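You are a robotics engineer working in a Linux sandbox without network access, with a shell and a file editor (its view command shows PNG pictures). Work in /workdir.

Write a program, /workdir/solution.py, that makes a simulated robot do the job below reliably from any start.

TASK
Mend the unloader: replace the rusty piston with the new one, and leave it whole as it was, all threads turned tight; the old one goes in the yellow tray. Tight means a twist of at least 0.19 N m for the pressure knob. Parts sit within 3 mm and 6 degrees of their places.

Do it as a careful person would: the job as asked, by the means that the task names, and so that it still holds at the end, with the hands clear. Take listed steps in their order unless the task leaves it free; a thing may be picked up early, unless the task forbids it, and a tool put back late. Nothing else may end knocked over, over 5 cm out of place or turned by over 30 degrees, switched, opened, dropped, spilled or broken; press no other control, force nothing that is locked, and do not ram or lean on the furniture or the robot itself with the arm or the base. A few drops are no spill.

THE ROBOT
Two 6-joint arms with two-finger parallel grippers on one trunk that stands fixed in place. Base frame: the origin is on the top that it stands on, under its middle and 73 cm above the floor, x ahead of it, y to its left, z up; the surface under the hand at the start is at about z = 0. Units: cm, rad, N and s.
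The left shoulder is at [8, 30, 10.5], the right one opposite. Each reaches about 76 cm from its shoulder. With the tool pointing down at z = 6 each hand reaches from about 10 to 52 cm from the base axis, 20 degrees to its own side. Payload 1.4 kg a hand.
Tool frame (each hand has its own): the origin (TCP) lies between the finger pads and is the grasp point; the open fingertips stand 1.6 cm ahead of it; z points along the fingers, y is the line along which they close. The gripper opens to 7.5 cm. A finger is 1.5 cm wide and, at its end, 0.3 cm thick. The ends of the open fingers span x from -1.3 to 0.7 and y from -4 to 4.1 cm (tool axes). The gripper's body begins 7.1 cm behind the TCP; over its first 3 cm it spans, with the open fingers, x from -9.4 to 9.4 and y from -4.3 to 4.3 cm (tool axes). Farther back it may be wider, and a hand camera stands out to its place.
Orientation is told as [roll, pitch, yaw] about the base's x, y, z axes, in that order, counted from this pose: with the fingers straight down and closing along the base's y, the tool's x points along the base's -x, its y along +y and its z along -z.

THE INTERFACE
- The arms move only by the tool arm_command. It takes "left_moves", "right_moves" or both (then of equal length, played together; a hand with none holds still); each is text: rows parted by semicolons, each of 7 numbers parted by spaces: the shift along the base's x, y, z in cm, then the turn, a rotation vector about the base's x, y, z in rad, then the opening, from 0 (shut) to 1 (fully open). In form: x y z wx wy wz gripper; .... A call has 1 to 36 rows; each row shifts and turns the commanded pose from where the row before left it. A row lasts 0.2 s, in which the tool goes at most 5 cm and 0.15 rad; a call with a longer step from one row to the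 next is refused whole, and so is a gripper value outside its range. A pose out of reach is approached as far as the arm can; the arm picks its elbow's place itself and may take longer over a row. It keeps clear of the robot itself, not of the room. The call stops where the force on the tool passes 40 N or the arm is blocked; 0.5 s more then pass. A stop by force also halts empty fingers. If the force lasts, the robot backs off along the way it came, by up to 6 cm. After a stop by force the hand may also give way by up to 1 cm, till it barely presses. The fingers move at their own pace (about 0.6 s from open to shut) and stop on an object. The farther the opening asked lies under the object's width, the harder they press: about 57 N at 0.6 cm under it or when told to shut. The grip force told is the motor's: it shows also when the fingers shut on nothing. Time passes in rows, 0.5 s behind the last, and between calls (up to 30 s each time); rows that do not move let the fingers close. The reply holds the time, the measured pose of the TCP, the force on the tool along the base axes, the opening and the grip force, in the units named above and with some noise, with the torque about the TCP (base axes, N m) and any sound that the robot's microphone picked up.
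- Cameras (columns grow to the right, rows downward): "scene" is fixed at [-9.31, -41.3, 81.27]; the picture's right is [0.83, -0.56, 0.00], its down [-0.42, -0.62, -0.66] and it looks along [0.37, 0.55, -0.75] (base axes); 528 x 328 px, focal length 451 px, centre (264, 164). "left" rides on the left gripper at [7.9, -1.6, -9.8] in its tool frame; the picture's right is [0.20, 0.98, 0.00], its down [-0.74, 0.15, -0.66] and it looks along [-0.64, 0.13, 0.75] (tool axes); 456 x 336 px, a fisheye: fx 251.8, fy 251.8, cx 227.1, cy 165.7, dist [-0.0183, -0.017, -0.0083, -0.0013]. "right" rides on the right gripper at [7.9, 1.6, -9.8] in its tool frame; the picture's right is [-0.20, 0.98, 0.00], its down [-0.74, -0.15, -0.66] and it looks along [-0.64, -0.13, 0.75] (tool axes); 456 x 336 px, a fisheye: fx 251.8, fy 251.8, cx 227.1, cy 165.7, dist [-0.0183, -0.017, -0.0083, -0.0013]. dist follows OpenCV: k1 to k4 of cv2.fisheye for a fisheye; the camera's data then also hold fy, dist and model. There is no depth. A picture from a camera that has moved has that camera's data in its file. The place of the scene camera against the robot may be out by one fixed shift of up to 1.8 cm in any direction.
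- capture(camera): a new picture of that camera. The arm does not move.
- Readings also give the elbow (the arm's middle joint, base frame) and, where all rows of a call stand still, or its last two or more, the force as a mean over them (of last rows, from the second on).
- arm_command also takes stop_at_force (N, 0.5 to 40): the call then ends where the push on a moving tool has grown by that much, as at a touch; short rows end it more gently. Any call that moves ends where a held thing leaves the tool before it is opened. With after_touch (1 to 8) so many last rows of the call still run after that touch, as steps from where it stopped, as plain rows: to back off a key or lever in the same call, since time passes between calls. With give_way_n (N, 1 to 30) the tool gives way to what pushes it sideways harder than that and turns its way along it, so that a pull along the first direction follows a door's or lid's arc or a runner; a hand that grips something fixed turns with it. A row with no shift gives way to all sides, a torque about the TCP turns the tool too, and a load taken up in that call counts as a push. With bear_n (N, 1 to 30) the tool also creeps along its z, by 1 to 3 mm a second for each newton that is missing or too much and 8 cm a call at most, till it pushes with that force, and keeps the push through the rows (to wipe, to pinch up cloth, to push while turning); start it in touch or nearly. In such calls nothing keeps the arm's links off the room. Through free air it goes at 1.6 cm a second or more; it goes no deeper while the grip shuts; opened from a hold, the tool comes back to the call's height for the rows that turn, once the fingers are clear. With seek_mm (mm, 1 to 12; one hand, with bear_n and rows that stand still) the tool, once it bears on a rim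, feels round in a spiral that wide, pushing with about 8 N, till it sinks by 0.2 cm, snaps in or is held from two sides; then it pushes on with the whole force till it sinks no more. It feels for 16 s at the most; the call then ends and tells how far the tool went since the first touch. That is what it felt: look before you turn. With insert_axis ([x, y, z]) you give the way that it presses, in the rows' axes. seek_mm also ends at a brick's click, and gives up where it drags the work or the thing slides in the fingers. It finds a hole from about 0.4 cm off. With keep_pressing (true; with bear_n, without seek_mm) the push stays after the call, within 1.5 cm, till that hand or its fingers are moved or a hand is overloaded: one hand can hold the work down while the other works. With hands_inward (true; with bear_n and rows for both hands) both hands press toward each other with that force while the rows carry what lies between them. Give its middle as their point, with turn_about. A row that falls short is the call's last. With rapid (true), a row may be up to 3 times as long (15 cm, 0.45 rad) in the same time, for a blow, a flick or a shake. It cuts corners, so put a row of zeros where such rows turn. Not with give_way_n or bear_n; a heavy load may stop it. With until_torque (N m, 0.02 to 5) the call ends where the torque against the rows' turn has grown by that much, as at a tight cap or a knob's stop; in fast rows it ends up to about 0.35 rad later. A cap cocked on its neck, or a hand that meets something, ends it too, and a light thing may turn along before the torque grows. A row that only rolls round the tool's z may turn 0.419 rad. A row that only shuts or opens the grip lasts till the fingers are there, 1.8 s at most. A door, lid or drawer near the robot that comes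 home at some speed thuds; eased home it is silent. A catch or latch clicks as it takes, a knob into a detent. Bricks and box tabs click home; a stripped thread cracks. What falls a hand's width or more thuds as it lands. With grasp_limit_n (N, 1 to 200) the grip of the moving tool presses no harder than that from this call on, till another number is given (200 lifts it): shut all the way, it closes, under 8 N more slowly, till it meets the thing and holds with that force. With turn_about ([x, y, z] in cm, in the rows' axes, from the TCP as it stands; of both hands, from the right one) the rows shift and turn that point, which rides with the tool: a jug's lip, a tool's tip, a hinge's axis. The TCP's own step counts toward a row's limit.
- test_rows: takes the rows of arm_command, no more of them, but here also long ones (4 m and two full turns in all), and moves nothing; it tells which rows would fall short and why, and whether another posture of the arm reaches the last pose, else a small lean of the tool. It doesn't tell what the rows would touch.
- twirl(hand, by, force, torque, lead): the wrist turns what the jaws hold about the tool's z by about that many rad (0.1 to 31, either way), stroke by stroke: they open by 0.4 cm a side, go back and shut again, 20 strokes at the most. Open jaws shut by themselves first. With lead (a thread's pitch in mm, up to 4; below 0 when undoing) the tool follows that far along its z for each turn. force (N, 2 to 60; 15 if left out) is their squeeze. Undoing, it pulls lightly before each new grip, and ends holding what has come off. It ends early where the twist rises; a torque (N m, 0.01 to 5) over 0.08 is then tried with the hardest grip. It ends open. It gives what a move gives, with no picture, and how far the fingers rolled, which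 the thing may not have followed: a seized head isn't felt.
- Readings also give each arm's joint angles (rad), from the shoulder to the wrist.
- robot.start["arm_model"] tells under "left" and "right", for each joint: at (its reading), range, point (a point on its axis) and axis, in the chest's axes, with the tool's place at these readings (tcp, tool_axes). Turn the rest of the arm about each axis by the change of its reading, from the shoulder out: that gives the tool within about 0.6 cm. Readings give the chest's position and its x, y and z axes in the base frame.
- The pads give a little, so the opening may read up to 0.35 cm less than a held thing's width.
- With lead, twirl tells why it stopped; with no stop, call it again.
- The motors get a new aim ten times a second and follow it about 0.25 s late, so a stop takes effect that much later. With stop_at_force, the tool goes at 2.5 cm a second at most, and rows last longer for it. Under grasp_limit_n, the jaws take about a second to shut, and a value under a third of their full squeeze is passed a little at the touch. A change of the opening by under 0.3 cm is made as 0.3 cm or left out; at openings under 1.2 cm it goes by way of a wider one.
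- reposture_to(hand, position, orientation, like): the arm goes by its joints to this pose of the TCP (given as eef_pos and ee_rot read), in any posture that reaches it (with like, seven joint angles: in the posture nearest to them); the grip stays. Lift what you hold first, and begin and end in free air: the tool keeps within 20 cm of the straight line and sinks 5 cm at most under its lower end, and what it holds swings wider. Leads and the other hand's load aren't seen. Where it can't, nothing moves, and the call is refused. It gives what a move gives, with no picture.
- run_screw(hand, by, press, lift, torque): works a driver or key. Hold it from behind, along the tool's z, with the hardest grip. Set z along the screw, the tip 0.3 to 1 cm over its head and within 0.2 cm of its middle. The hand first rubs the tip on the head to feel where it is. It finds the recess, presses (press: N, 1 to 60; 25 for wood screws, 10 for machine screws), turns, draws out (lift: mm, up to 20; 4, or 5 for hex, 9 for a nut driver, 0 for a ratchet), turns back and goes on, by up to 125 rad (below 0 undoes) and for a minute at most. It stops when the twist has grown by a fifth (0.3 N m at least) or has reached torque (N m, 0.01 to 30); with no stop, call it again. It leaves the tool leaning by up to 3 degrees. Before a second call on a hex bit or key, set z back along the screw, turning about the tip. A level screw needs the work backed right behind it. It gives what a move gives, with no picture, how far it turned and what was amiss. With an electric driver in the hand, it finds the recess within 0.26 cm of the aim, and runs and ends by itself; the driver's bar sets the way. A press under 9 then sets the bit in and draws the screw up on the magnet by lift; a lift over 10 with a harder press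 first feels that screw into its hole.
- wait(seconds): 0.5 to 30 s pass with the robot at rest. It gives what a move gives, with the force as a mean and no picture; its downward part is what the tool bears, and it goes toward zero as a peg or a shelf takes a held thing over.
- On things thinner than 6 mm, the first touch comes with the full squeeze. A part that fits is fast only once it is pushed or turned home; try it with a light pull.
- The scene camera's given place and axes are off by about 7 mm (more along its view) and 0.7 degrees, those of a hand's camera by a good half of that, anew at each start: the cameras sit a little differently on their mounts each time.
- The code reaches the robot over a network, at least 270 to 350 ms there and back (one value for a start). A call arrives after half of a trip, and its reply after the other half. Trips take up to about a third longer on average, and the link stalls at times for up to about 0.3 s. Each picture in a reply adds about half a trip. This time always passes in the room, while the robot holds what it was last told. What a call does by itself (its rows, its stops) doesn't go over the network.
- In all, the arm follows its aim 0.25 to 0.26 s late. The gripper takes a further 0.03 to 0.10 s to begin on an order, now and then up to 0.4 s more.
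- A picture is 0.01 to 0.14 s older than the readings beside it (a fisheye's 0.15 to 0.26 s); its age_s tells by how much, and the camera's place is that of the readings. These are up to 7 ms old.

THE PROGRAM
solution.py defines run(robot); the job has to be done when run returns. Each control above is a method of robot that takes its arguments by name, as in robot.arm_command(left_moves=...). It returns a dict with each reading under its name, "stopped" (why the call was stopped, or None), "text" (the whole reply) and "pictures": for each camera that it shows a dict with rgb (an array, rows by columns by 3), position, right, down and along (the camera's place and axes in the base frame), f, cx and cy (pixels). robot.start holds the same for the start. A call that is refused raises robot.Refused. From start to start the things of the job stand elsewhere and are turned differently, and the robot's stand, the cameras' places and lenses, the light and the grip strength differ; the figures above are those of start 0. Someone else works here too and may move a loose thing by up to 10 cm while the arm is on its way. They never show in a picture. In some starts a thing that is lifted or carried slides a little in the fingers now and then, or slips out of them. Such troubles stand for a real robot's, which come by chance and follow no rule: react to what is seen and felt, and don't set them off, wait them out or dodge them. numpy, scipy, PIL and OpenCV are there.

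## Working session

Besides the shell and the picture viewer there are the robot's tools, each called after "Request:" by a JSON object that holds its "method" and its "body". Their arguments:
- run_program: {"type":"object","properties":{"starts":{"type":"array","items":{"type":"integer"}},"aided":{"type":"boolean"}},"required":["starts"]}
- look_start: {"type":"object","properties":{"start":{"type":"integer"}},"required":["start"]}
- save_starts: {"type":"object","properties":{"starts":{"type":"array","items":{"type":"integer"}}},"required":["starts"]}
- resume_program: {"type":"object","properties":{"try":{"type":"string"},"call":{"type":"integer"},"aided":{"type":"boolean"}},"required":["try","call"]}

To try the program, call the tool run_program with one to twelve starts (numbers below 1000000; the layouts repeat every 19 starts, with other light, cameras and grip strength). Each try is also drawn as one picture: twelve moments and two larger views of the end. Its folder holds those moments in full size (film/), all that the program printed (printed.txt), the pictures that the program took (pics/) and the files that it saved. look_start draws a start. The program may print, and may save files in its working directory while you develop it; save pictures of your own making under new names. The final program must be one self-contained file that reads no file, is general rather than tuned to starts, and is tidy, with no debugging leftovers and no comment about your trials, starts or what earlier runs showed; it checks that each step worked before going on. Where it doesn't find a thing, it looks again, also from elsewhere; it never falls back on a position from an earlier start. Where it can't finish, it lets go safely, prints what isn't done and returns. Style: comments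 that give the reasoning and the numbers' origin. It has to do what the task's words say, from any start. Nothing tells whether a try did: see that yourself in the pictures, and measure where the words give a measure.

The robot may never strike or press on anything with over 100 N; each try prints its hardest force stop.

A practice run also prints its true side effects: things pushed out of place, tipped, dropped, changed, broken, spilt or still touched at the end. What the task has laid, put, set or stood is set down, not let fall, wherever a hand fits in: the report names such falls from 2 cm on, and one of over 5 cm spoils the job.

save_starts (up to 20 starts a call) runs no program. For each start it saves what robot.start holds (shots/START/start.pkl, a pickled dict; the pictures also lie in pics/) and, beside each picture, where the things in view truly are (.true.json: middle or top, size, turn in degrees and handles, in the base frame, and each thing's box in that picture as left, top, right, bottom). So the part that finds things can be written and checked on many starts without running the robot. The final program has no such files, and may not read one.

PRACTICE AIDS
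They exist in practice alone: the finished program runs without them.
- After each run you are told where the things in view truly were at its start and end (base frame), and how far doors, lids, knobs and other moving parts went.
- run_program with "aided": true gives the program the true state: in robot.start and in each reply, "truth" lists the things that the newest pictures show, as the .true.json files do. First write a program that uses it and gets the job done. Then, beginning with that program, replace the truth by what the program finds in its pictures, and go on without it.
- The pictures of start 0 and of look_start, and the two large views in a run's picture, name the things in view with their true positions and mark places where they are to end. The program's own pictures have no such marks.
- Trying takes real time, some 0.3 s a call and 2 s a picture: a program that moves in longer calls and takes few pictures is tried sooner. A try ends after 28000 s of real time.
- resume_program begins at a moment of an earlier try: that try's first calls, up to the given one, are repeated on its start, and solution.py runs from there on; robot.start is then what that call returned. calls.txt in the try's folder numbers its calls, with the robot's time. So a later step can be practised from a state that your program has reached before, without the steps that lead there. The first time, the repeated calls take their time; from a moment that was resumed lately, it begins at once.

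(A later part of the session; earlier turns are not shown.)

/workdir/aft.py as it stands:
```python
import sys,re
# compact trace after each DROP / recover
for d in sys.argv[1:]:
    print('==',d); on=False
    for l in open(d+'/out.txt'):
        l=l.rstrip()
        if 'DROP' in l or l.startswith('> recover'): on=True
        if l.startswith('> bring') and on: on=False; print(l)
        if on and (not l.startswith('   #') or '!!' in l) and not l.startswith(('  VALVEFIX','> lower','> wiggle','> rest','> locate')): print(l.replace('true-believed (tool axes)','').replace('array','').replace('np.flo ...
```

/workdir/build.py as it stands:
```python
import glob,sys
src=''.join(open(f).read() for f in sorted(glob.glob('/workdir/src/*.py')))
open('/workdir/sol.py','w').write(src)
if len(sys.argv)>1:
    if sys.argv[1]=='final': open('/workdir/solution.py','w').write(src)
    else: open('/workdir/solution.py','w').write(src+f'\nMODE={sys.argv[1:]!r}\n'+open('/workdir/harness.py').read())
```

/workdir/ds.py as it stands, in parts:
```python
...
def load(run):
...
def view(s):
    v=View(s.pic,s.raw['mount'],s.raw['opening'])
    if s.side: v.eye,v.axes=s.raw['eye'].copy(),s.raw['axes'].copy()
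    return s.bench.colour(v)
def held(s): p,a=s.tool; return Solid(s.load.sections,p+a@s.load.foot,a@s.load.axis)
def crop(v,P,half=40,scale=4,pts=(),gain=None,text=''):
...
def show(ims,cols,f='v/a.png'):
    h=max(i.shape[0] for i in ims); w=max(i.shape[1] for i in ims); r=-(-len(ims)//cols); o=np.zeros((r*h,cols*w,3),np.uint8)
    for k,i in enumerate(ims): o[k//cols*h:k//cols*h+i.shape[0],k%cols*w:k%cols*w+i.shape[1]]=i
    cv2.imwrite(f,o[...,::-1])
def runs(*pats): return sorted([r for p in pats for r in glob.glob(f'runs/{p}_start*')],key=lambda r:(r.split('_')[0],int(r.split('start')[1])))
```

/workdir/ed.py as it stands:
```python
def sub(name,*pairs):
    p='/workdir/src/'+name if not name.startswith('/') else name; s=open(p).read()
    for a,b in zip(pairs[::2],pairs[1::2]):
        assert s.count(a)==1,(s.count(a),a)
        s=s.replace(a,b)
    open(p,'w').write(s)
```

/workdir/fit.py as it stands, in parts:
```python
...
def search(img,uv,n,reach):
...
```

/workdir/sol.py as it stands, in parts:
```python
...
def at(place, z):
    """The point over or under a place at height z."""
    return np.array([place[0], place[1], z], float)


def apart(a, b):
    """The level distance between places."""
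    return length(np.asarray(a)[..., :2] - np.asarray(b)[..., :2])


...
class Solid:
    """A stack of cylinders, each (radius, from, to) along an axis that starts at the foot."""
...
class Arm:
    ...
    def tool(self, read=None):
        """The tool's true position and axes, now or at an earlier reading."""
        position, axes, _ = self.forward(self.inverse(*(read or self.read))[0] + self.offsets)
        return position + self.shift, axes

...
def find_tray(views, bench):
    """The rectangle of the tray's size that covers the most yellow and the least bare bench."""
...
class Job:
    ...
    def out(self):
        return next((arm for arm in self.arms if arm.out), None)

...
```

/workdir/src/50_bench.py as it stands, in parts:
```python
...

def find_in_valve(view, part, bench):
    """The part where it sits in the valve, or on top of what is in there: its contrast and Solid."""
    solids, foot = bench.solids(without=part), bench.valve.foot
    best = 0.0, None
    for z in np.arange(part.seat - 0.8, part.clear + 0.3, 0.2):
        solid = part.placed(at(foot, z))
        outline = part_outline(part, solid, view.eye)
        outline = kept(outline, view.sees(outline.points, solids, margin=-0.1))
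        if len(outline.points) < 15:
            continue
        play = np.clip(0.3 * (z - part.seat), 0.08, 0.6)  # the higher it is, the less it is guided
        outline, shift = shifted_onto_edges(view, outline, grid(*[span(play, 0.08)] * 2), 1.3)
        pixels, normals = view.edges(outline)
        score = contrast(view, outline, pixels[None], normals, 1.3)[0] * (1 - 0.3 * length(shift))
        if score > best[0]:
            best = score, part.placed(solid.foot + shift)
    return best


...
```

```bash
cd /workdir && python - <<'E'
import glob,re,numpy as np
for d in sorted(glob.glob('runs/0[2-3]*_start*')):
    try: L=open(d+'/out.txt').read().splitlines()
    except: continue
    for l in L:
        if l.startswith('  HELD'):
            m=re.search(r'\[([^\]]*)\]',l); v=np.array(m.group(1).split(),float)
            try: t=float(l.split('tilt')[1].split()[0])
            except: continue
            if v[2]>.5 and t<15: print(d,l[:110])
        if 'left the tool' in l: print(d,l[:30],l[-150:])
E
```

```text
runs/020_start0    #747 t1129.0 l n32 [32.31,  15, -0.618] F[1.8, 1.5, -0.2] Tz0.06 op0.0 !! stopped in row 15 (left hand): the held thing left the tool; the commanded pose is now the measured one 
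runs/021_start14    #240 t387.2 l n29 [24.32, 1 8, -1.196] F[-1.0, 1.4, -1.0] Tz-0.05 op0.0 !! stopped in row 7 (left hand): the held thing left the tool; the commanded pose is now the measured one 
runs/021_start6   HELD knob #70 true-believed (tool axes) [ 0.54 -0.11  0.87] tilt 1 believed 0.1
runs/023_start10   HELD new piston #170 true-believed (tool axes) [ 0.08 -0.09  0.81] tilt 1 believed 0.3
runs/023_start4    #182 t335.1 r n3 [24.15, -3 2, 1.04] F[-0.3, -0.3, -0.9] Tz-0.04 op0.0 !! stopped in row 3 (right hand): the held thing left the tool; the commanded pose is now the measured one 
runs/029_start32   HELD spring #111 true-believed (tool axes) [-0.45 -0.08  0.64] tilt 0 believed 0.0
runs/030_start27   HELD knob #84 true-believed (tool axes) [-0.36 -0.05  1.38] tilt 1 believed 0.7
runs/030_start27   HELD knob #88 true-believed (tool axes) [-0.08 -0.13  0.61] tilt 1 believed 0.2
runs/031_start21   HELD new piston #335 true-believed (tool axes) [-0.67  0.1   0.72] tilt 7 believed 4.9
runs/031_start21    #408 t655.7 l n3 [26.06, 22 019, -1.649] F[0.8, 0.3, -0.7] Tz0.01 op0.0 !! stopped in row 3 (left hand): the held thing left the tool; the commanded pose is now the measured one 
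runs/031_start26   HELD knob #322 true-believed (tool axes) [0.1  0.05 2.22] tilt 1 believed 0.4
runs/031_start26   HELD knob #324 true-believed (tool axes) [-0.28  0.05  0.83] tilt 1 believed 0.5
```

```bash
cd /workdir && grep -v '^   #' runs/031_start27/out.txt | cut -c1-150 | head -120
```

```text
> survey  #0 t0
> rest left #1 t0
> rest right #2 t2.6
  CAL right 6 of 6 dq [ 2.29  0.36  0.22  1.45 -1.39  0.67] shift [ 1.72  0.54 -0.07] mount [0.62 0.27 0.85]
> rest right #23 t36.8
  CAL left 6 of 6 dq [ 0.04  0.15 -0.19 -2.89 -0.18  1.06] shift [-1.39  0.66  0.09] mount [-0.29 -0.36  0.64]
> locate_tray  #41 t72.8
  FOUND new piston #41 r35.0 0.35 (array([37.21, -9.18,  2.1 ]), 0)
  FOUND new piston #41 r35.0 0.37 (array([37.25, -8.92,  2.03]), 0)
  FOUND new piston #41 r35.0 0.40 (array([36.95, -9.09,  2.09]), 0)
  FOUND new piston #41 r35.0 0.57 (array([36.9 , -8.89,  2.03]), 0)
  FOUND new piston #41 r35.0 0.33 (array([36.83, -8.97,  2.13]), 0)
  FOUND new piston #41 r35.0 0.41 (array([36.96, -8.88,  2.04]), 0)
  FOUND new piston #41 r35.0 0.56 (array([37.  , -9.22,  1.95]), 0)
  FOUND new piston #41 r35.0 0.44 (array([37.05, -8.9 ,  2.16]), 0)
> locate new piston #41 t72.8
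  PART new piston #41 [ 0.09 -0.09  0.12] tilt 0 believed 0 same at [36.9  -8.89  2.03]
  BENCH valve [29.5  -2.48  0.  ] -0.01 main right leaflet [41.9  -2.48  0.  ] [1.   0.06 0.  ] tray (array([ 20.  , -15.99,   0.  ]), 112)
  LEAFLET err 0.5 3.0 3
  TRAY err [-0.1  -0.41] 0.299727845641371
> bring knob bench #41 t72.8
> take_from_valve knob #41 t72.8
> rest left #41 t72.8
  VALVEFIX [ 0.09 -0.31 -0.  ]
> unscrew right #44 t92.6
  HELD knob #82 true-believed (tool axes) [-0.52 -0.14  0.12] tilt 1 believed 0.5
  VALVEFIX [-0.35  0.2  -0.12]
> park right knob #82 t185.4
  SPOT knob (array([19.  , -2.48,  0.  ]), np.float64(1.2)) pitch -0.01
  HELD knob #86 true-believed (tool axes) [-0.08 -0.18  0.12] tilt 1 believed 0.3
  FOUND knob #94 r2.0 0.89 (array([19.31, -2.52,  3.11]), 0)
  PART knob #94 [ 0.08  0.04 -0.13] tilt 0 believed 0 same at [19.31 -2.52  3.11]
> bring spring bench #94 t201.1
> take_from_valve spring #94 t201.1
  VALVEFIX [0.06 0.15 0.04]
  VALVEFIX [ 0.1  -0.11 -0.04]
  HELD spring #105 true-believed (tool axes) [-0.2  -0.06  0.01] tilt 1 believed 0.4
  VALVEFIX [0.03 0.01 0.03]
> park right spring #105 t215.1
  SPOT spring (array([20.5 ,  4.87,  0.  ]), np.float64(1.05)) pitch -0.01
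  HELD spring #109 true-believed (tool axes) [-0.01 -0.08  0.24] tilt 1 believed 0.2
  FOUND spring #117 r2.0 0.84 (array([20.68,  4.64,  1.85]), 0)
  PART spring #117 [ 0.11  0.08 -0.37] tilt 0 believed 0 same at [20.68  4.64  1.85]
> bring guide bench #117 t231.0
> take_from_valve guide #117 t231.0
  VALVEFIX [-0.    0.02 -0.02]
  VALVEFIX [ 0.04 -0.05  0.03]
  HELD guide #131 true-believed (tool axes) [-0.04 -0.02  0.06] tilt 0 believed 0.3
  VALVEFIX [-0.05  0.1  -0.04]
> park right guide #131 t248.0
  SPOT guide (array([ 34.  , -15.72,   0.  ]), np.float64(1.05)) pitch -0.00
  HELD guide #135 true-believed (tool axes) [-0.1   0.12 -0.2 ] tilt 1 believed 0.3
  FOUND guide #144 r2.0 0.96 (array([ 34.27, -15.81,   0.81]), 0)
  PART guide #144 [-0.07  0.12  0.22] tilt 0 believed 0 same at [ 34.27 -15.81   0.81]
> bring rusty piston tray #144 t265.3
> take_from_valve rusty piston #144 t265.3
  VALVEFIX [ 0.09 -0.09  0.03]
  VALVEFIX [ 0.01 -0.04  0.03]
  HELD rusty piston #157 true-believed (tool axes) [-0.14  0.01  0.04] tilt 1 believed 0.3
  VALVEFIX [-0.04  0.1  -0.04]
> scrap right rusty piston #157 t281.8
  HELD rusty piston #160 true-believed (tool axes) [-0.3   0.17 -0.03] tilt 1 believed 0.6
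  HELD rusty piston #163 true-believed (tool axes) [-0.23  0.16 -0.04] tilt 0 believed 0.5
  HELD rusty piston #166 true-believed (tool axes) [-0.26  0.13 -0.09] tilt 0 believed 0.2
  HELD rusty piston #169 true-believed (tool axes) [-0.19  0.15 -0.08] tilt 0 believed 0.3
> park right rusty piston #169 t296.9
  SPOT rusty piston (array([13.  , -6.89,  0.  ]), np.float64(-0.6)) pitch -0.00
  HELD rusty piston #173 true-believed (tool axes) [-0.2  -0.01  0.02] tilt 0 believed 0.3
  FOUND rusty piston #181 r2.0 0.83 (array([13.23, -7.05,  2.31]), 0)
  PART rusty piston #181 [ 0.16  0.07 -0.16] tilt 0 believed 0 same at [13.23 -7.05  2.31]
  GRASP rusty piston right spin -0.60 pitch 0.0 op 4.4
> take_from_bench rusty piston #182 t313.3
  FOUND rusty piston #184 r2.0 0.82 (array([13.3 , -7.08,  2.31]), 0)
  PART rusty piston #184 [ 0.1   0.1  -0.16] tilt 0 believed 0 same at [13.3  -7.08  2.31]
  FOUND knob #184 r6.0 0.61 (array([19.36, -2.58,  3.02]), 0)
  FOUND rusty piston #186 r2.0 0.78 (array([13.23, -7.01,  2.25]), 0)
  PART rusty piston #186 [ 0.16  0.03 -0.1 ] tilt 0 believed 0 same at [13.23 -7.01  2.25]
  FOUND rusty piston #190 r2.0 0.67 (array([13.13, -6.98,  2.28]), 0)
  PART rusty piston #190 [ 0.27  0.   -0.13] tilt 0 believed 0 same at [13.13 -6.98  2.28]
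  HELD rusty piston #193 true-believed (tool axes) [-0.22 -0.16  0.13] tilt 1 believed 0.9
> scrap right rusty piston #193 t328.5
  HELD rusty piston #196 true-believed (tool axes) [-0.19  0.17  0.  ] tilt 0 believed 0.3
  HELD rusty piston #199 true-believed (tool axes) [-0.11  0.13  0.02] tilt 0 believed 0.3
  HELD rusty piston #202 true-believed (tool axes) [-0.19  0.06  0.02] tilt 0 believed 0.3
  HELD rusty piston #205 true-believed (tool axes) [-0.1   0.04  0.03] tilt 0 believed 0.2
> park right rusty piston #205 t344.2
  SPOT rusty piston (array([13.  , -6.89,  0.  ]), np.float64(-0.6)) pitch -0.01
  HELD rusty piston #209 true-believed (tool axes) [-0.21 -0.09  0.17] tilt 0 believed 0.4
  FOUND rusty piston #217 r2.0 0.80 (array([13.23, -6.97,  2.33]), 0)
  PART rusty piston #217 [ 0.27 -0.01 -0.18] tilt 0 believed 0 same at [13.23 -6.97  2.33]
  GRASP rusty piston right spin -0.60 pitch 0.0 op 4.4
> take_from_bench rusty piston #218 t360.7
  FOUND rusty piston #220 r2.0 0.83 (array([13.32, -7.  ,  2.31]), 0)
  PART rusty piston #220 [ 0.18  0.02 -0.16] tilt 0 believed 0 same at [13.32 -7.    2.31]
  FOUND knob #220 r6.0 0.65 (array([19.29, -2.56,  3.04]), 0)
  FOUND rusty piston #222 r2.0 0.80 (array([13.29, -6.99,  2.35]), 0)
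  PART rusty piston #222 [ 0.21  0.01 -0.2 ] tilt 0 believed 0 same at [13.29 -6.99  2.35]
  FOUND rusty piston #225 r2.0 0.69 (array([13.15, -6.97,  2.35]), 0)
  PART rusty piston #225 [ 0.35 -0.01 -0.2 ] tilt 0 believed 0 same at [13.15 -6.97  2.35]
  HELD rusty piston #229 true-believed (tool axes) [-0.32 -0.16  0.25] tilt 1 believed 0.7
> scrap right rusty piston #229 t376.0
  HELD rusty piston #232 true-believed (tool axes) [-0.17  0.04  0.07] tilt 1 believed 0.5
  HELD rusty piston #235 true-believed (tool axes) [-0.17  0.09  0.05] tilt 0 believed 0.3
  HELD rusty piston #238 true-believed (tool axes) [-0.16  0.04  0.03] tilt 0 believed 0.3
  HELD rusty piston #241 true-believed (tool axes) [-0.18  0.01  0.09] tilt 0 believed 0.3
> park right rusty piston #241 t391.4
  SPOT rusty piston (array([13.  , -6.89,  0.  ]), np.float64(-0.6)) pitch 0.00
  HELD rusty piston #245 true-believed (tool axes) [-0.19 -0.03  0.2 ] tilt 0 believed 0.1
  FOUND rusty piston #253 r2.0 0.81 (array([13.34, -6.79,  2.27]), 0)
  PART rusty piston #253 [ 0.16  0.01 -0.12] tilt 0 believed 0 same at [13.34 -6.79  2.27]
  GRASP rusty piston right spin -0.60 pitch 0.0 op 4.4
> take_from_bench rusty piston #254 t407.1
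  FOUND rusty piston #256 r2.0 0.83 (array([13.35, -6.83,  2.28]), 0)
  PART rusty piston #256 [ 0.14  0.05 -0.13] tilt 0 believed 0 same at [13.35 -6.83  2.28]
  FOUND knob #256 r6.0 0.65 (array([19.29, -2.57,  3.04]), 0)
  FOUND rusty piston #258 r2.0 0.80 (array([13.32, -6.79,  2.27]), 0)
  PART rusty piston #258 [ 0.17  0.01 -0.12] tilt 0 believed 0 same at [13.32 -6.79  2.27]
  FOUND knob #258 r6.0 0.59 (array([19.23, -2.55,  3.08]), 0)
  FOUND rusty piston #261 r2.0 0.66 (array([13.2 , -6.81,  2.32]), 0)
  PART rusty piston #261 [ 0.3   0.03 -0.17] tilt 0 believed 0 same at [13.2  -6.81  2.32]
```

```bash
cd /workdir && python build.py && python - <<'E'
from ds import *
D=load('runs/031_start27')
ims=[]
for s in D:
    if 157<=s.n<=173 or 193<=s.n<=205:
        v=view(s); t=find_tray([v],s.bench)
        print(s.n,s.step,s.bench.tray,'->',t, s.tool[0])
        if s.n in(160,163,166,169): ims.append(np.uint8(v.rgb))
show(ims,2)
E
grep -A8 '> scrap right rusty piston #157' runs/031_start27/out.txt | cut -c1-160
```

```text
157 take_from_valve rusty piston Tray(centre=array([ 20.  , -15.99,   0.  ]), yaw=np.float64(1.9600000000000002)) -> None [29.62 -2.41 10.76]
160 scrap right rusty piston Tray(centre=array([ 20.  , -15.99,   0.  ]), yaw=np.float64(1.9600000000000002)) -> Tray(centre=array([ 20.4, -15.6,   0. ]), yaw=np.float64(1.9600000000000002)) [ 20.26 -15.82  11.62]
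163 scrap right rusty piston Tray(centre=array([ 20.4, -15.6,   0. ]), yaw=np.float64(1.9600000000000002)) -> Tray(centre=array([ 20.4, -15.6,   0. ]), yaw=np.float64(1.9600000000000002)) [ 20.53 -15.66  11.62]
166 scrap right rusty piston Tray(centre=array([ 20.4, -15.6,   0. ]), yaw=np.float64(1.9600000000000002)) -> Tray(centre=array([ 20.4, -15.6,   0. ]), yaw=np.float64(1.9600000000000002)) [ 20.7  -15.59  11.67]
169 scrap right rusty piston Tray(centre=array([ 20.4, -15.6,   0. ]), yaw=np.float64(1.9600000000000002)) -> Tray(centre=array([ 20.4, -15.6,   0. ]), yaw=np.float64(1.9600000000000002)) [ 20.8  -15.63  11.67]
173 park right rusty piston Tray(centre=array([ 20.4, -15.6,   0. ]), yaw=np.float64(1.9600000000000002)) -> Tray(centre=array([ 20.4, -15.6,   0. ]), yaw=np.float64(1.9600000000000002)) [13.24 -7.1  11.68]
193 take_from_bench rusty piston Tray(centre=array([ 20.4, -15.6,   0. ]), yaw=np.float64(1.9600000000000002)) -> Tray(centre=array([ 20.4, -15.6,   0. ]), yaw=np.float64(1.9600000000000002)) [13.15 -7.14  6.39]
196 scrap right rusty piston Tray(centre=array([ 20.4, -15.6,   0. ]), yaw=np.float64(1.9600000000000002)) -> Tray(centre=array([ 20.4, -15.6,   0. ]), yaw=np.float64(1.9600000000000002)) [ 20.54 -15.67  11.16]
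199 scrap right rusty piston Tray(centre=array([ 20.4, -15.6,   0. ]), yaw=np.float64(1.9600000000000002)) -> Tray(centre=array([ 20.4, -15.6,   0. ]), yaw=np.float64(1.9600000000000002)) [ 20.72 -15.78  11.18]
202 scrap right rusty piston Tray(centre=array([ 20.4, -15.6,   0. ]), yaw=np.float64(1.9600000000000002)) -> Tray(centre=array([ 20.4, -15.6,   0. ]), yaw=np.float64(1.9600000000000002)) [ 20.73 -15.74  11.18]
205 scrap right rusty piston Tray(centre=array([ 20.4, -15.6,   0. ]), yaw=np.float64(1.9600000000000002)) -> Tray(centre=array([ 20.4, -15.6,   0. ]), yaw=np.float64(1.9600000000000002)) [ 20.82 -15.65  11.29]
> scrap right rusty piston #157 t281.8
   #159 t286.2 r n12 [20.14, -15.6, 11.99] [-0.037, 0.002, 1.852] F[1.2, 1.4, 0.7] Tz-0.01 op1.05  
  HELD rusty piston #160 true-believed (tool axes) [-0.3   0.17 -0.03] tilt 1 believed 0.6
   #162 t289.7 r n6 [20.43, -15.43, 11.98] [-0.036, 0.002, 1.848] F[-0.4, -0.3, -0.8] Tz0.02 op1.05  
  HELD rusty piston #163 true-believed (tool axes) [-0.23  0.16 -0.04] tilt 0 believed 0.5
   #165 t293.3 r n6 [20.6, -15.42, 12.07] [-0.04, -0.002, 1.847] F[0.5, 0.0, -0.3] Tz0.04 op1.05  
  HELD rusty piston #166 true-believed (tool axes) [-0.26  0.13 -0.09] tilt 0 believed 0.2
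   #168 t296.9 r n6 [20.69, -15.42, 12.07] [-0.04, -0.002, 1.845] F[1.4, -0.1, -0.2] Tz0.02 op1.05  
  HELD rusty piston #169 true-believed (tool axes) [-0.19  0.15 -0.08] tilt 0 believed 0.3
```

View /workdir/v/a.png

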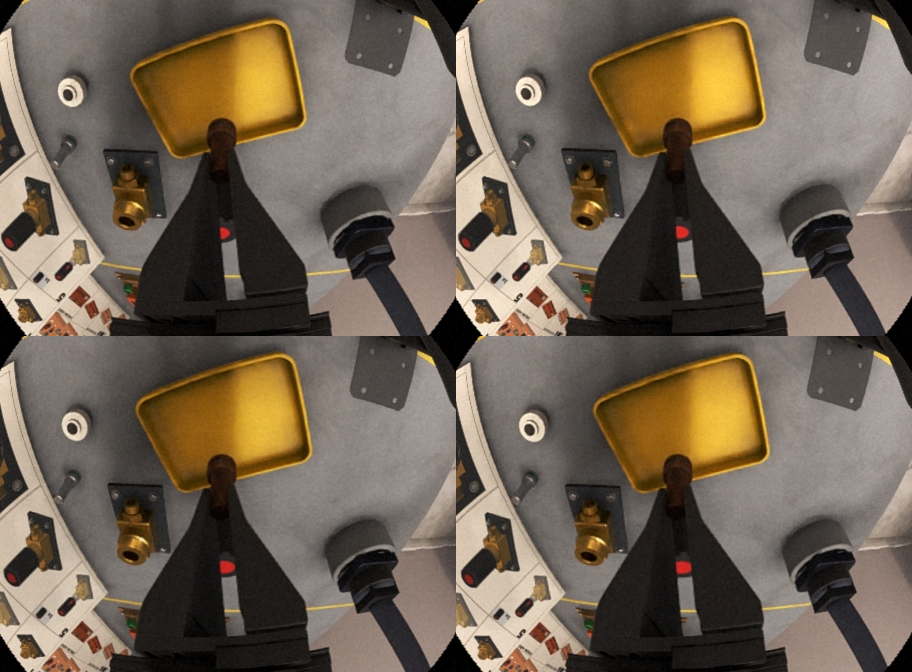

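```bash
cd /workdir && python - <<'E'
from ed import sub
sub('50_bench.py','''def find_in_valve(view, part, bench):
    """The part where it sits in the valve, or on top of what is in there: its contrast and Solid."""
    solids, foot = bench.solids(without=part), bench.valve.foot''','''def find_in_valve(view, part, bench, solids=()):
    """The part where it sits in the valve, or on top of what is in there: its contrast and Solid."""
    solids, foot = bench.solids(without=part) + list(solids), bench.valve.foot''')
E
python build.py; cat > t46.py <<'E'
from ds import *
import collections,sys
below={'knob':'spring','spring':'guide','guide':'new piston'}
R=collections.defaultdict(list); ims=collections.defaultdict(list)
for r in runs('029','030','031'):
    try: D=load(r)
    except Exception as e: continue
    for s in D:
        if s.load is None or s.side is None: continue
        h=held(s)
        if apart(h.foot,s.bench.valve.foot)>.8: continue
        name=[n for n,p in s.parts.items() if p.place=='hand'][0]
        v=view(s)
        if s.step.startswith('insert') and name in below:
            sc,so=find_in_valve(v,s.parts[below[name]],s.bench,[h])
            R['pos',name].append((round(float(sc),2),so and round(so.foot[2],1),r[5:],s.n))
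            if len(ims[name])<5 and s.n%3==0 or (r.endswith('031_start26') and s.n==322): ims[name].append(crop(v,at(s.bench.valve.foot,7.5),40,2,text=f'{sc:.2f}'))
        if s.step.startswith('take_from_valve') and name in('spring','guide','rusty piston'):
            q='new piston' if 'piston' in name else name
            sc,so=find_in_valve(v,s.parts[q],s.bench,[h])
            R['neg',q].append((round(float(sc),2),so and round(so.foot[2],1),r[5:],s.n))
for k,v in R.items():
    v.sort(key=lambda x:x[0]); print(k,len(v),v[:6] if k[0]=='pos' else v[-6:],'median',v[len(v)//2][0], collections.Counter(float(x[1] or 0) for x in v))
show([i for k in ims for i in (ims[k]+[ims[k][0]*0]*6)[:6]],6)
E
time python t46.py | sed 's/np.float64//g'
```

```text
('neg', 'spring') 20 [(0.87, (7.5), '029_start37', 105), (0.87, (7.5), '030_start22', 104), (0.88, (7.5), '031_start22', 107), (0.88, (7.3), '031_start28', 103), (0.92, (7.5), '029_start22', 108), (0.98, (7.5), '030_start28', 131)] median 0.79 Counter({7.5: 17, 7.3: 2, 7.1: 1})
('neg', 'guide') 20 [(0.95, (7.6), '030_start21', 131), (0.95, (7.4), '031_start28', 125), (0.97, (7.6), '029_start21', 129), (0.97, (7.6), '029_start22', 129), (0.97, (7.6), '031_start21', 128), (0.97, (7.6), '031_start22', 130)] median 0.84 Counter({7.6: 11, 7.4: 6, 7.2: 2, 6.8: 1})
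('neg', 'new piston') 20 [(0.32, (4.2), '030_start27', 160), (0.33, (5.0), '030_start21', 152), (0.34, (4.2), '031_start27', 157), (0.35, (3.0), '030_start23', 148), (0.35, (3.0), '030_start25', 157), (0.35, (5.2), '031_start29', 151)] median 0.27 Counter({5.2: 7, 3.0: 4, 4.2: 4, 5.0: 2, 4.6: 1, 3.8: 1, 3.6: 1})
('pos', 'guide') 26 [(0.51, (2.6), '031_start25', 807), (0.53, (3.0), '030_start22', 210), (0.56, (2.8), '030_start26', 209), (0.56, (2.4), '031_start26', 261), (0.59, (3.0), '029_start32', 217), (0.6, (3.4), '031_start22', 214)] median 0.77 Counter({3.0: 7, 3.2: 7, 3.4: 4, 2.8: 3, 2.6: 2, 2.4: 1, 3.8: 1, 3.6: 1})
('pos', 'spring') 22 [(0.67, (5.0), '031_start22', 327), (0.69, (4.8), '030_start28', 322), (0.7, (5.0), '031_start22', 329), (0.72, (4.8), '029_start32', 247), (0.72, (4.2), '030_start28', 324), (0.77, (4.8), '031_start29', 305)] median 0.91 Counter({4.8: 14, 5.0: 7, 4.2: 1})
('pos', 'knob') 22 [(0.01, (7.5), '031_start26', 322), (0.37, (7.5), '031_start26', 324), (0.83, (6.3), '030_start25', 342), (0.84, (6.5), '031_start23', 358), (0.85, (6.3), '031_start25', 944), (0.86, (7.1), '029_start32', 282)] median 0.91 Counter({6.3: 10, 6.9: 4, 7.1: 3, 7.5: 2, 6.7: 2, 6.5: 1})
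real	0m9.791s
user	0m9.585s
sys	0m0.354s
```

View /workdir/v/a.png

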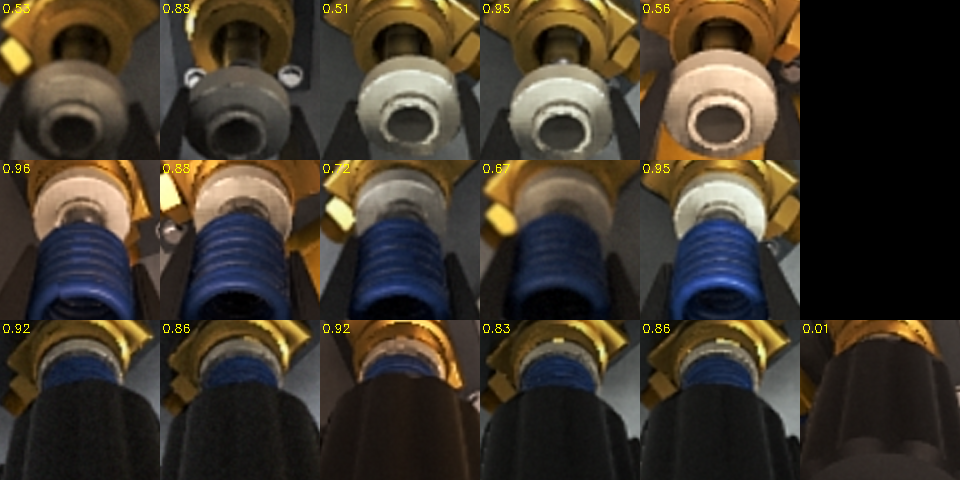

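```bash
cd /workdir && python aft.py runs/031_start21 | grep -v FOUND | cut -c1-130 | head -130; grep -h INVALVE runs/0[23]*/out.txt | awk '{n=($2=="new"||$2=="rusty")?$2:$2; s=($2=="new"||$2=="rusty")?$5:$4; print n,s}' | sort -k1,1 -k2,2n | awk '{c[$1]++; if(c[$1]<=6) o[$1]=o[$1]" "$2} END{for(k in o) print k,c[k],o[k]}'
```

```text
== runs/031_start21
  DROP drop=new:valve:0.9
> recover new piston #180 t327.1
  PART new piston #188 [ 0.16 -0.02  0.12] tilt 96 believed 95 same at [30.35 20.73  0.69]
  GRASP new piston left spin 1.78 pitch 0.0 op 3.1
> take_from_bench new piston #189 t350.0
  PART new piston #191 [0.21 0.06 0.32] tilt 96 believed 95 same at [30.3  20.65  0.49]
  PART new piston #193 [0.23 0.05 0.25] tilt 96 believed 95 same at [30.28 20.66  0.55]
  PART new piston #195 [0.26 0.24 0.09] tilt 96 believed 95 same at [30.25 20.47  0.72]
  HELD new piston #200  [-0.17 -0.2  -0.17] tilt 95 believed 95.1
> insert left new piston #200 t370.4
> park left new piston #200 t370.4
  SPOT new piston (([26.9 , 21.77,  0.  ]), (1.2)) pitch 0.00
  HELD new piston #206  [-0.24 -0.15 -0.17] tilt 96 believed 95.0
  SLID new piston #206 [-0.21 -0.01 -0.47]
  PART new piston #214 [0.25 0.11 0.26] tilt 96 believed 95 same at [27.48 20.89  0.55]
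  GRASP new piston left spin 1.28 pitch 0.0 op 4.4
> take_from_bench new piston #215 t387.4
  PART new piston #217 [0.23 0.13 0.29] tilt 96 believed 95 same at [27.5  20.87  0.51]
  PART new piston #219 [0.33 0.05 0.27] tilt 96 believed 95 same at [27.4  20.95  0.54]
  PART new piston #223 [ 0.37 -0.01  0.25] tilt 96 believed 95 same at [27.37 21.    0.55]
  HELD new piston #228  [-0.26 -0.24 -0.26] tilt 95 believed 95.1
> insert left new piston #228 t404.7
> park left new piston #228 t404.7
  SPOT new piston (([26.9 , 21.77,  0.  ]), (1.2)) pitch -0.00
  HELD new piston #232  [-0.2  -0.14 -0.33] tilt 96 believed 95.3
  PART new piston #241 [0.3  0.14 0.23] tilt 96 believed 95 same at [26.94 21.76  0.58]
  GRASP new piston left spin 1.28 pitch 0.0 op 4.4
> take_from_bench new piston #242 t421.2
  PART new piston #244 [ 0.32 -0.06  0.3 ] tilt 96 believed 95 same at [26.91 21.95  0.51]
  PART new piston #246 [0.33 0.01 0.29] tilt 96 believed 95 same at [26.9  21.89  0.51]
  PART new piston #248 [0.36 0.15 0.25] tilt 96 believed 95 same at [26.87 21.75  0.56]
  HELD new piston #251  [-0.33 -0.17 -0.2 ] tilt 95 believed 94.9
> insert left new piston #251 t434.1
> park left new piston #251 t434.1
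  SPOT new piston (([26.9 , 21.77,  0.  ]), (1.2)) pitch -0.00
  HELD new piston #255  [-0.24 -0.16 -0.25] tilt 96 believed 95.0
  SLID new piston #255 [-0.24 -0.02 -0.45]
  PART new piston #263 [0.14 0.18 0.22] tilt 96 believed 95 same at [26.99 21.32  0.59]
  GRASP new piston left spin 1.35 pitch 0.0 op 4.4
> take_from_bench new piston #264 t449.3
  PART new piston #266 [ 0.2  -0.03  0.32] tilt 96 believed 95 same at [26.94 21.53  0.48]
  PART new piston #268 [ 0.25 -0.02  0.31] tilt 96 believed 95 same at [26.89 21.52  0.5 ]
  PART new piston #272 [0.22 0.05 0.26] tilt 96 believed 95 same at [26.91 21.45  0.54]
  HELD new piston #275  [-0.3  -0.22 -0.33] tilt 96 believed 95.1
> insert left new piston #275 t464.7
> park left new piston #275 t464.7
  SPOT new piston (([26.9 , 21.77,  0.  ]), (1.2)) pitch -0.00
  HELD new piston #280  [-0.19 -0.14 -0.25] tilt 96 believed 95.0
  PART new piston #289 [0.17 0.19 0.21] tilt 96 believed 95 same at [27.07 21.41  0.6 ]
  GRASP new piston left spin 1.31 pitch 0.0 op 4.4
> take_from_bench new piston #290 t481.9
  PART new piston #292 [0.21 0.07 0.21] tilt 96 believed 95 same at [27.02 21.53  0.6 ]
  PART new piston #294 [0.28 0.01 0.28] tilt 96 believed 95 same at [26.96 21.59  0.52]
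  PART new piston #297 [0.34 0.02 0.24] tilt 96 believed 95 same at [26.9  21.57  0.57]
  HELD new piston #300  [-0.23 -0.21 -0.22] tilt 95 believed 94.9
> insert left new piston #300 t496.0
> park left new piston #300 t496.0
  SPOT new piston (([26.9 , 21.77,  0.  ]), (1.2)) pitch -0.01
  HELD new piston #304  [-0.13 -0.08 -0.31] tilt 95 believed 94.9
  SLID new piston #304 [-0.27 -0.01 -0.41]
  PART new piston #312 [0.26 0.03 0.3 ] tilt 96 believed 95 same at [26.77 21.57  0.5 ]
  GRASP new piston left spin 1.24 pitch 0.7 op 4.4
> take_from_bench new piston #313 t511.3
  PART new piston #315 [0.25 0.01 0.29] tilt 96 believed 95 same at [26.78 21.59  0.52]
  HELD new piston #330  [-0.99 -0.08  0.64] tilt 98 believed 96.8
  SLID new piston #330 [-0.55 -0.05 -0.06]
> insert left new piston #330 t534.5
> park left new piston #330 t534.5
  SPOT new piston (([26.9 , 21.77,  0.  ]), (-1.35)) pitch -0.81
  HELD new piston #335  [-0.67  0.1   0.72] tilt 7 believed 4.9
  PART new piston #341 [-1.86 -5.24 -1.4 ] tilt 96 believed 0 same at [27.16 23.1   2.15]
  GRASP new piston left spin -1.35 pitch 0.0 op 4.4
> take_from_bench new piston #342 t553.5
  PART new piston #344 [ 0.08 -0.01  0.07] tilt 96 believed 95 CHANGED at [25.24 17.92  0.74]
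  GRASP new piston left spin 1.90 pitch 0.0 op 4.4
> take_from_bench new piston #345 t558.0
  PART new piston #347 [0.16 0.2  0.14] tilt 96 believed 95 same at [25.15 17.7   0.67]
  PART new piston #349 [0.25 0.27 0.07] tilt 96 believed 95 same at [25.06 17.64  0.73]
  PART new piston #352 [0.28 0.4  0.01] tilt 96 believed 95 same at [25.03 17.51  0.8 ]
  HELD new piston #357  [-0.34 -0.11  0.01] tilt 96 believed 95.1
> insert left new piston #357 t583.4
> park left new piston #357 t583.4
  SPOT new piston (([26.9 , 21.77,  0.  ]), (1.2)) pitch 0.00
  HELD new piston #362  [-0.33 -0.06 -0.05] tilt 96 believed 95.0
  SLID new piston #362 [ 0.04  0.01 -0.65]
  PART new piston #369 [ 0.19 -0.01  0.32] tilt 96 believed 95 same at [27.24 21.81  0.48]
  GRASP new piston left spin 1.23 pitch 0.7 op 4.4
> take_from_bench new piston #370 t598.9
  PART new piston #372 [0.19 0.18 0.18] tilt 96 believed 95 same at [27.24 21.62  0.62]
  HELD new piston #387  [-0.64 -0.13  0.42] tilt 98 believed 96.0
  SLID new piston #387 [-0.4  -0.03 -0.08]
> insert left new piston #387 t621.4
> park left new piston #387 t621.4
  SPOT new piston (([26.9 , 21.77,  0.  ]), (-1.35)) pitch -0.83
  HELD new piston #391  [-0.54  0.11  0.5 ] tilt 7 believed 5.4
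  PART new piston #397 [-0.12 -0.18  0.47] tilt 0 believed 0 same at [26.52 22.44  1.68]
  GRASP new piston left spin -1.35 pitch 0.0 op 4.4
> take_from_bench new piston #398 t639.5
  PART new piston #400 [0.06 0.16 0.42] tilt 0 believed 0 same at [26.34 22.1   1.73]
  PART new piston #402 [0.09 0.11 0.07] tilt 0 believed 0 same at [26.31 22.15  2.08]
  PART new piston #405 [ 0.18 -0.04 -0.02] tilt 0 believed 0 same at [26.22 22.3   2.17]
   #408 t655.7 l n3 [26.06, 22.37, 6.6] [0.0, -0.019, -1.649] F[0.8, 0.3, -0.7] Tz0.01 op0.0 !! stopped in row 3 (left hand): the 
> recover new piston #408 t655.7
  PART new piston #413 [0.2  0.33 0.06] tilt 96 believed 95 same at [21.75 21.73  0.74]
  GRASP new piston right spin 2.00 pitch -0.7 op 4.4
> take_from_bench new piston #419 t665.9
   #422 t690.0 r n6 [21.65, 17.9, 9.28] [-0.054, 0.618, -3.138] F[0.5, -6.6, -0.8] Tz0.03 op4.4  !! [('right hand out of reach, ap
Planning anew: the right hand has no clear way to [20.4 21.6  9. ].
Stopped: the new piston does not get to the valve. Not done: new piston to the valve, guide to the valve, spring to the valve, kno
> withdraw  #422 t690.0
END
cpu 74 t 701.4 calls 424
guide 18  0.51 0.64 0.65 0.73 0.79 0.90
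new 18  0.37 0.40 0.44 0.50 0.51 0.52
knob 14  0.74 0.78 0.79 0.79 0.81 0.82
spring 15  0.71 0.72 0.76 0.84 0.90 0.91
```

```bash
cd /workdir && python - <<'E'
import pickle
D=pickle.load(open('runs/031_start21/log.pkl','rb'))['log']
for n in range(413,425):
    name,kw,o=D[n]
    if name=='capture': print(n,name); continue
    t=o['text']
    print(n,name,[ (k,len(v.split(';'))) for k,v in kw.items() if 'moves' in k], t[:400].replace('\n',' | ') if name=='test_rows' else [(k,o[k]) for k in o if 'reach' in k or 'joint' in k or k=='stopped'])
print(D[0][2]['arm_model']['right']['range'])
E
grep -h "Planning anew\|out of reach" runs/0[23]*/out.txt | cut -c1-330
```

```text
413 capture
414 test_rows [('left_moves', 5)] left hand would fall short: row 5 (row 5: the arm would meet the robot's body; short by 0.4 cm and 0.0 rad; no clear posture reaches the last pose from here; it does with the tool turned by [-0.052, 0.262, -0.017] rad about the base axes)
415 test_rows [('left_moves', 10)] left hand would fall short: row 8, 9, 10 (row 8: the arm would meet the robot's body; short by 0.6 cm and 0.227 rad; no clear posture reaches the last pose from here; it does with the tool turned by [0.349, -0.297, 0.244] rad about the base axes)
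416 test_rows [('left_moves', 5)] left hand would fall short: row 5 (row 5: the arm would meet the robot's body; short by 0.4 cm and 0.0 rad; no clear posture reaches the last pose from here; it does with the tool turned by [-0.052, 0.262, -0.017] rad about the base axes)
417 test_rows [('left_moves', 10)] left hand would fall short: row 8, 9, 10 (row 8: the arm would meet the robot's body; short by 0.6 cm and 0.227 rad; no clear posture reaches the last pose from here; it does with the tool turned by [0.349, -0.297, 0.244] rad about the base axes)
418 test_rows [('right_moves', 9)] right hand would fall short: row 9 (row 9: the arm would meet the robot's body; short by 2.2 cm and 0.0 rad; no clear posture reaches the last pose from here; it does with the tool turned by [0.105, 0.209, 0.105] rad about the base axes)
419 test_rows [('right_moves', 10)] right hand would fall short: row 8, 9, 10 (row 8: the arm would meet the other arm; short by 4.3 cm and 0.192 rad; no clear posture reaches the last pose from here)
420 arm_command [('left_moves', 12)] [('stopped', None), ('left_joint angles', [-0.211, -0.279, 0.0, 1.929, 1.482, 1.559, 0.042]), ('right_joint angles', [-0.201, -0.295, 0.0, 1.93, 1.503, 1.541, -0.035]), ("left joints allow a turn about the tool's z of", [1.571, -1.571])]
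421 arm_command [('right_moves', 36)] [('stopped', None), ('left_joint angles', [-0.213, -0.279, 0.0, 1.929, 1.482, 1.559, 0.042]), ('right_joint angles', [1.511, 0.703, 0.0, 1.183, 1.148, 2.15, -1.583]), ("right joints allow a turn about the tool's z of", [0.873, -0.349])]
422 arm_command [('right_moves', 6)] [('stopped', None), ('left_joint angles', [-0.211, -0.279, 0.0, 1.929, 1.482, 1.559, 0.042]), ('right_joint angles', [1.518, 0.806, 0.0, 1.051, 1.18, 2.182, -1.677]), ('right hand out of reach, approached as far as the arm can', 'row 2 (row 2: the arm would meet the other arm; short by 1.5 cm and 0.07 rad)'), ("right joints allow a turn about the tool's z of", [0.0, -0.349])]
423 arm_command [('right_moves', 36)] [('stopped', None), ('left_joint angles', [-0.213, -0.279, 0.0, 1.927, 1.482, 1.559, 0.042]), ('right_joint angles', [-0.117, -0.307, 0.0, 1.951, 1.491, 1.543, -0.054]), ("right joints allow a turn about the tool's z of", [1.396, -1.222])]
424 arm_command [('right_moves', 4)] [('stopped', None), ('left_joint angles', [-0.213, -0.279, 0.0, 1.927, 1.482, 1.559, 0.042]), ('right_joint angles', [-0.188, -0.304, 0.0, 1.948, 1.494, 1.541, -0.028]), ("right joints allow a turn about the tool's z of", [1.222, -1.222])]
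[[-2.58309, 3.01942], [-1.53589, 2.05949], [0.0, 0.0], [0.03491, 3.05433], [-1.53589, 1.53589], [0.03491, 3.10669], [-2.05949, 2.05949]]
    raise Failed(f"the {part.name} is out of reach")
<run_path>.Failed: the new piston is out of reach
   #139 t261.0 l n4 [9.3, 16.49, 5.96] [0.0, -0.049, -2.403] F[0.7, -0.5, 0.7] Tz0.02 op4.35  !! [('left hand out of reach, approached as far as the arm can', "row 3 (row 3: the arm would meet the robot's body; short by 0.6 cm and 0.0 rad)")]
   #140 t262.1 l n1 [9.3, 16.49, 5.96] [-0.002, -0.049, -2.403] F[-0.4, -0.5, 0.9] Tz0.03 op4.35  !! [('left hand out of reach, approached as far as the arm can', "row 1 (row 1: the arm would meet the robot's body; short by 2.9 cm and 0.017 rad)")]
   #141 t263.2 l n1 [9.3, 16.5, 5.96] [-0.002, -0.049, -2.403] F[-0.4, -0.1, 1.0] Tz-0.01 op4.35  !! [('left hand out of reach, approached as far as the arm can', "row 1 (row 1: the arm would meet the robot's body; short by 3.1 cm and 0.017 rad)")]
   #142 t264.3 l n1 [9.3, 16.5, 5.96] [-0.002, -0.049, -2.403] F[-0.6, 0.1, 0.2] Tz0.0 op4.35  !! [('left hand out of reach, approached as far as the arm can', "row 1 (row 1: the arm would meet the robot's body; short by 3.0 cm and 0.017 rad)")]
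   #143 t265.3 l n1 [9.3, 16.5, 5.95] [-0.002, -0.049, -2.403] F[-0.8, -0.2, 0.3] Tz-0.02 op4.35  !! [('left hand out of reach, approached as far as the arm can', "row 1 (row 1: the arm would meet the robot's body; short by 3.2 cm and 0.017 rad)")]
   #144 t266.3 l n1 [9.3, 16.5, 5.95] [-0.002, -0.049, -2.403] F[0.9, -1.2, 0.7] Tz-0.02 op4.35  !! [('left hand out of reach, approached as far as the arm can', "row 1 (row 1: the arm would meet the robot's body; short by 3.2 cm and 0.035 rad)")]
   #146 t267.9 l n1 [9.3, 16.51, 5.95] [-0.002, -0.047, -2.403] F[-0.3, -1.4, 0.2] Tz-0.02 op4.35  !! [('left hand out of reach, approached as far as the arm can', "row 1 (row 1: the arm would meet the robot's body; short by 3.3 cm and 0.035 rad)")]
   #147 t268.9 l n1 [9.3, 16.51, 5.95] [-0.002, -0.047, -2.403] F[0.3, -0.5, -0.1] Tz0.01 op4.35  !! [('left hand out of reach, approached as far as the arm can', "row 1 (row 1: the arm would meet the robot's body; short by 3.4 cm and 0.035 rad)")]
   #148 t269.9 l n1 [9.3, 16.51, 5.95] [-0.002, -0.047, -2.403] F[-0.9, -0.2, 0.3] Tz0.0 op4.35  !! [('left hand out of reach, approached as far as the arm can', "row 1 (row 1: the arm would meet the robot's body; short by 3.4 cm and 0.035 rad)")]
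   #149 t271.1 l n1 [9.3, 16.51, 5.94] [-0.002, -0.047, -2.403] F[-0.5, -0.7, 0.1] Tz0.0 op4.35  !! [('left hand out of reach, approached as far as the arm can', "row 1 (row 1: the arm would meet the robot's body; short by 3.5 cm and 0.035 rad)")]
   #150 t272.1 l n1 [9.3, 16.51, 5.94] [-0.002, -0.047, -2.403] F[-0.1, 0.3, 0.6] Tz0.01 op4.35  !! [('left hand out of reach, approached as far as the arm can', "row 1 (row 1: the arm would meet the robot's body; short by 3.5 cm and 0.035 rad)")]
   #127 t255.4 l n14 [16.63, 9.89, 7.22] [-0.049, -0.897, -0.895] F[1.8, 0.0, 1.7] Tz-0.06 op1.06  !! [('left hand out of reach, approached as far as the arm can', "row 13 (row 13: the arm would meet the robot's body; short by 0.5 cm and 0.0 rad)")]
   #128 t258.1 l n10 [16.72, 10.03, 7.21] [-0.045, -0.909, -0.897] F[0.4, -2.5, 0.9] Tz0.02 op1.06  !! [('left hand out of reach, approached as far as the arm can', "row 9 (row 9: the arm would meet the robot's body; short by 0.5 cm and 0.0 rad)")]
   #129 t260.7 l n10 [16.78, 9.52, 7.16] [-0.04, -0.908, -0.895] F[0.0, 0.0, 1.1] Tz0.0 op1.06  !! [('left hand out of reach, approached as far as the arm can', "row 9 (row 9: the arm would meet the robot's body; short by 0.3 cm and 0.0 rad)")]
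   #201 t401.9 l n6 [8.52, -13.93, 9.9] [0.045, -0.047, -2.473] F[0.4, 3.9, -1.1] Tz0.03 op4.33  !! [('left hand out of reach, approached as far as the arm can', 'row 3 (row 3: the arm would meet the other arm; short by 0.8 cm and 0.017 rad)')]
Planning anew: the left hand has no clear way to [  9.1 -14.1   9.1].
   #203 t403.7 l n6 [8.55, -13.95, 9.92] [0.047, -0.047, -2.473] F[-0.6, 2.0, -1.5] Tz0.02 op4.33  !! [('left hand out of reach, approached as far as the arm can', 'row 3 (row 3: the arm would meet the other arm; short by 0.9 cm and 0.035 rad)')]
Planning anew: the left hand has no clear way to [  9.1 -14.1   9.1].
   #205 t405.4 l n6 [8.55, -13.95, 9.92] [0.047, -0.047, -2.473] F[-0.2, 2.1, -1.3] Tz0.03 op4.33  !! [('left hand out of reach, approached as far as the arm can', 'row 3 (row 3: the arm would meet the other arm; short by 1.0 cm and 0.035 rad)')]
Planning anew: the left hand has no clear way to [  9.1 -14.1   9.1].
   #207 t407.2 l n6 [8.55, -13.96, 9.92] [0.047, -0.047, -2.473] F[-0.6, 3.2, 0.2] Tz0.0 op4.33  !! [('left hand out of reach, approached as far as the arm can', 'row 3 (row 3: the arm would meet the other arm; short by 0.9 cm and 0.035 rad)')]
Planning anew: the left hand has no clear way to [  9.1 -14.1   9.1].
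   #209 t409.0 l n6 [8.54, -13.96, 9.92] [0.047, -0.047, -2.473] F[0.7, 1.7, -0.9] Tz0.01 op4.33  !! [('left hand out of reach, approached as far as the arm can', 'row 3 (row 3: the arm would meet the other arm; short by 1.0 cm and 0.035 rad)')]
Planning anew: the left hand has no clear way to [  9.1 -14.1   9.1].
   #211 t410.8 l n6 [8.54, -13.96, 9.92] [0.047, -0.047, -2.475] F[0.4, 1.6, -0.4] Tz0.02 op4.33  !! [('left hand out of reach, approached as far as the arm can', 'row 3 (row 3: the arm would meet the other arm; short by 0.9 cm and 0.035 rad)')]
Planning anew: the left hand has no clear way to [  9.1 -14.1   9.1].
   #213 t412.6 l n6 [8.54, -13.97, 9.92] [0.047, -0.047, -2.475] F[-0.3, 2.8, -0.8] Tz0.01 op4.33  !! [('left hand out of reach, approached as far as the arm can', 'row 3 (row 3: the arm would meet the other arm; short by 0.9 cm and 0.035 rad)')]
Planning anew: the left hand has no clear way to [  9.1 -14.1   9.1].
   #215 t414.4 l n6 [8.54, -13.97, 9.92] [0.047, -0.049, -2.475] F[-0.3, 2.0, -1.7] Tz0.04 op4.33  !! [('left hand out of reach, approached as far as the arm can', 'row 3 (row 3: the arm would meet the other arm; short by 0.9 cm and 0.035 rad)')]
Planning anew: the left hand has no clear way to [  9.1 -14.1   9.1].
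   #422 t690.0 r n6 [21.65, 17.9, 9.28] [-0.054, 0.618, -3.138] F[0.5, -6.6, -0.8] Tz0.03 op4.4  !! [('right hand out of reach, approached as far as the arm can', 'row 2 (row 2: the arm would meet the other arm; short by 1.5 cm and 0.07 rad)')]
Planning anew: the right hand has no clear way to [20.4 21.6  9. ].
   #179 t343.1 r n24 [11.17, -8.47, 10.48] [-0.038, -0.844, 0.152] F[-0.3, -0.3, 0.4] Tz0.03 op1.06  !! [('right hand out of reach, approached as far as the arm can', "row 20 (row 20: the arm would meet the robot's body; short by 0.2 cm and 0.07 rad)")]
Planning anew: the right hand has no clear way to [15.  -9.8  5. ].
```

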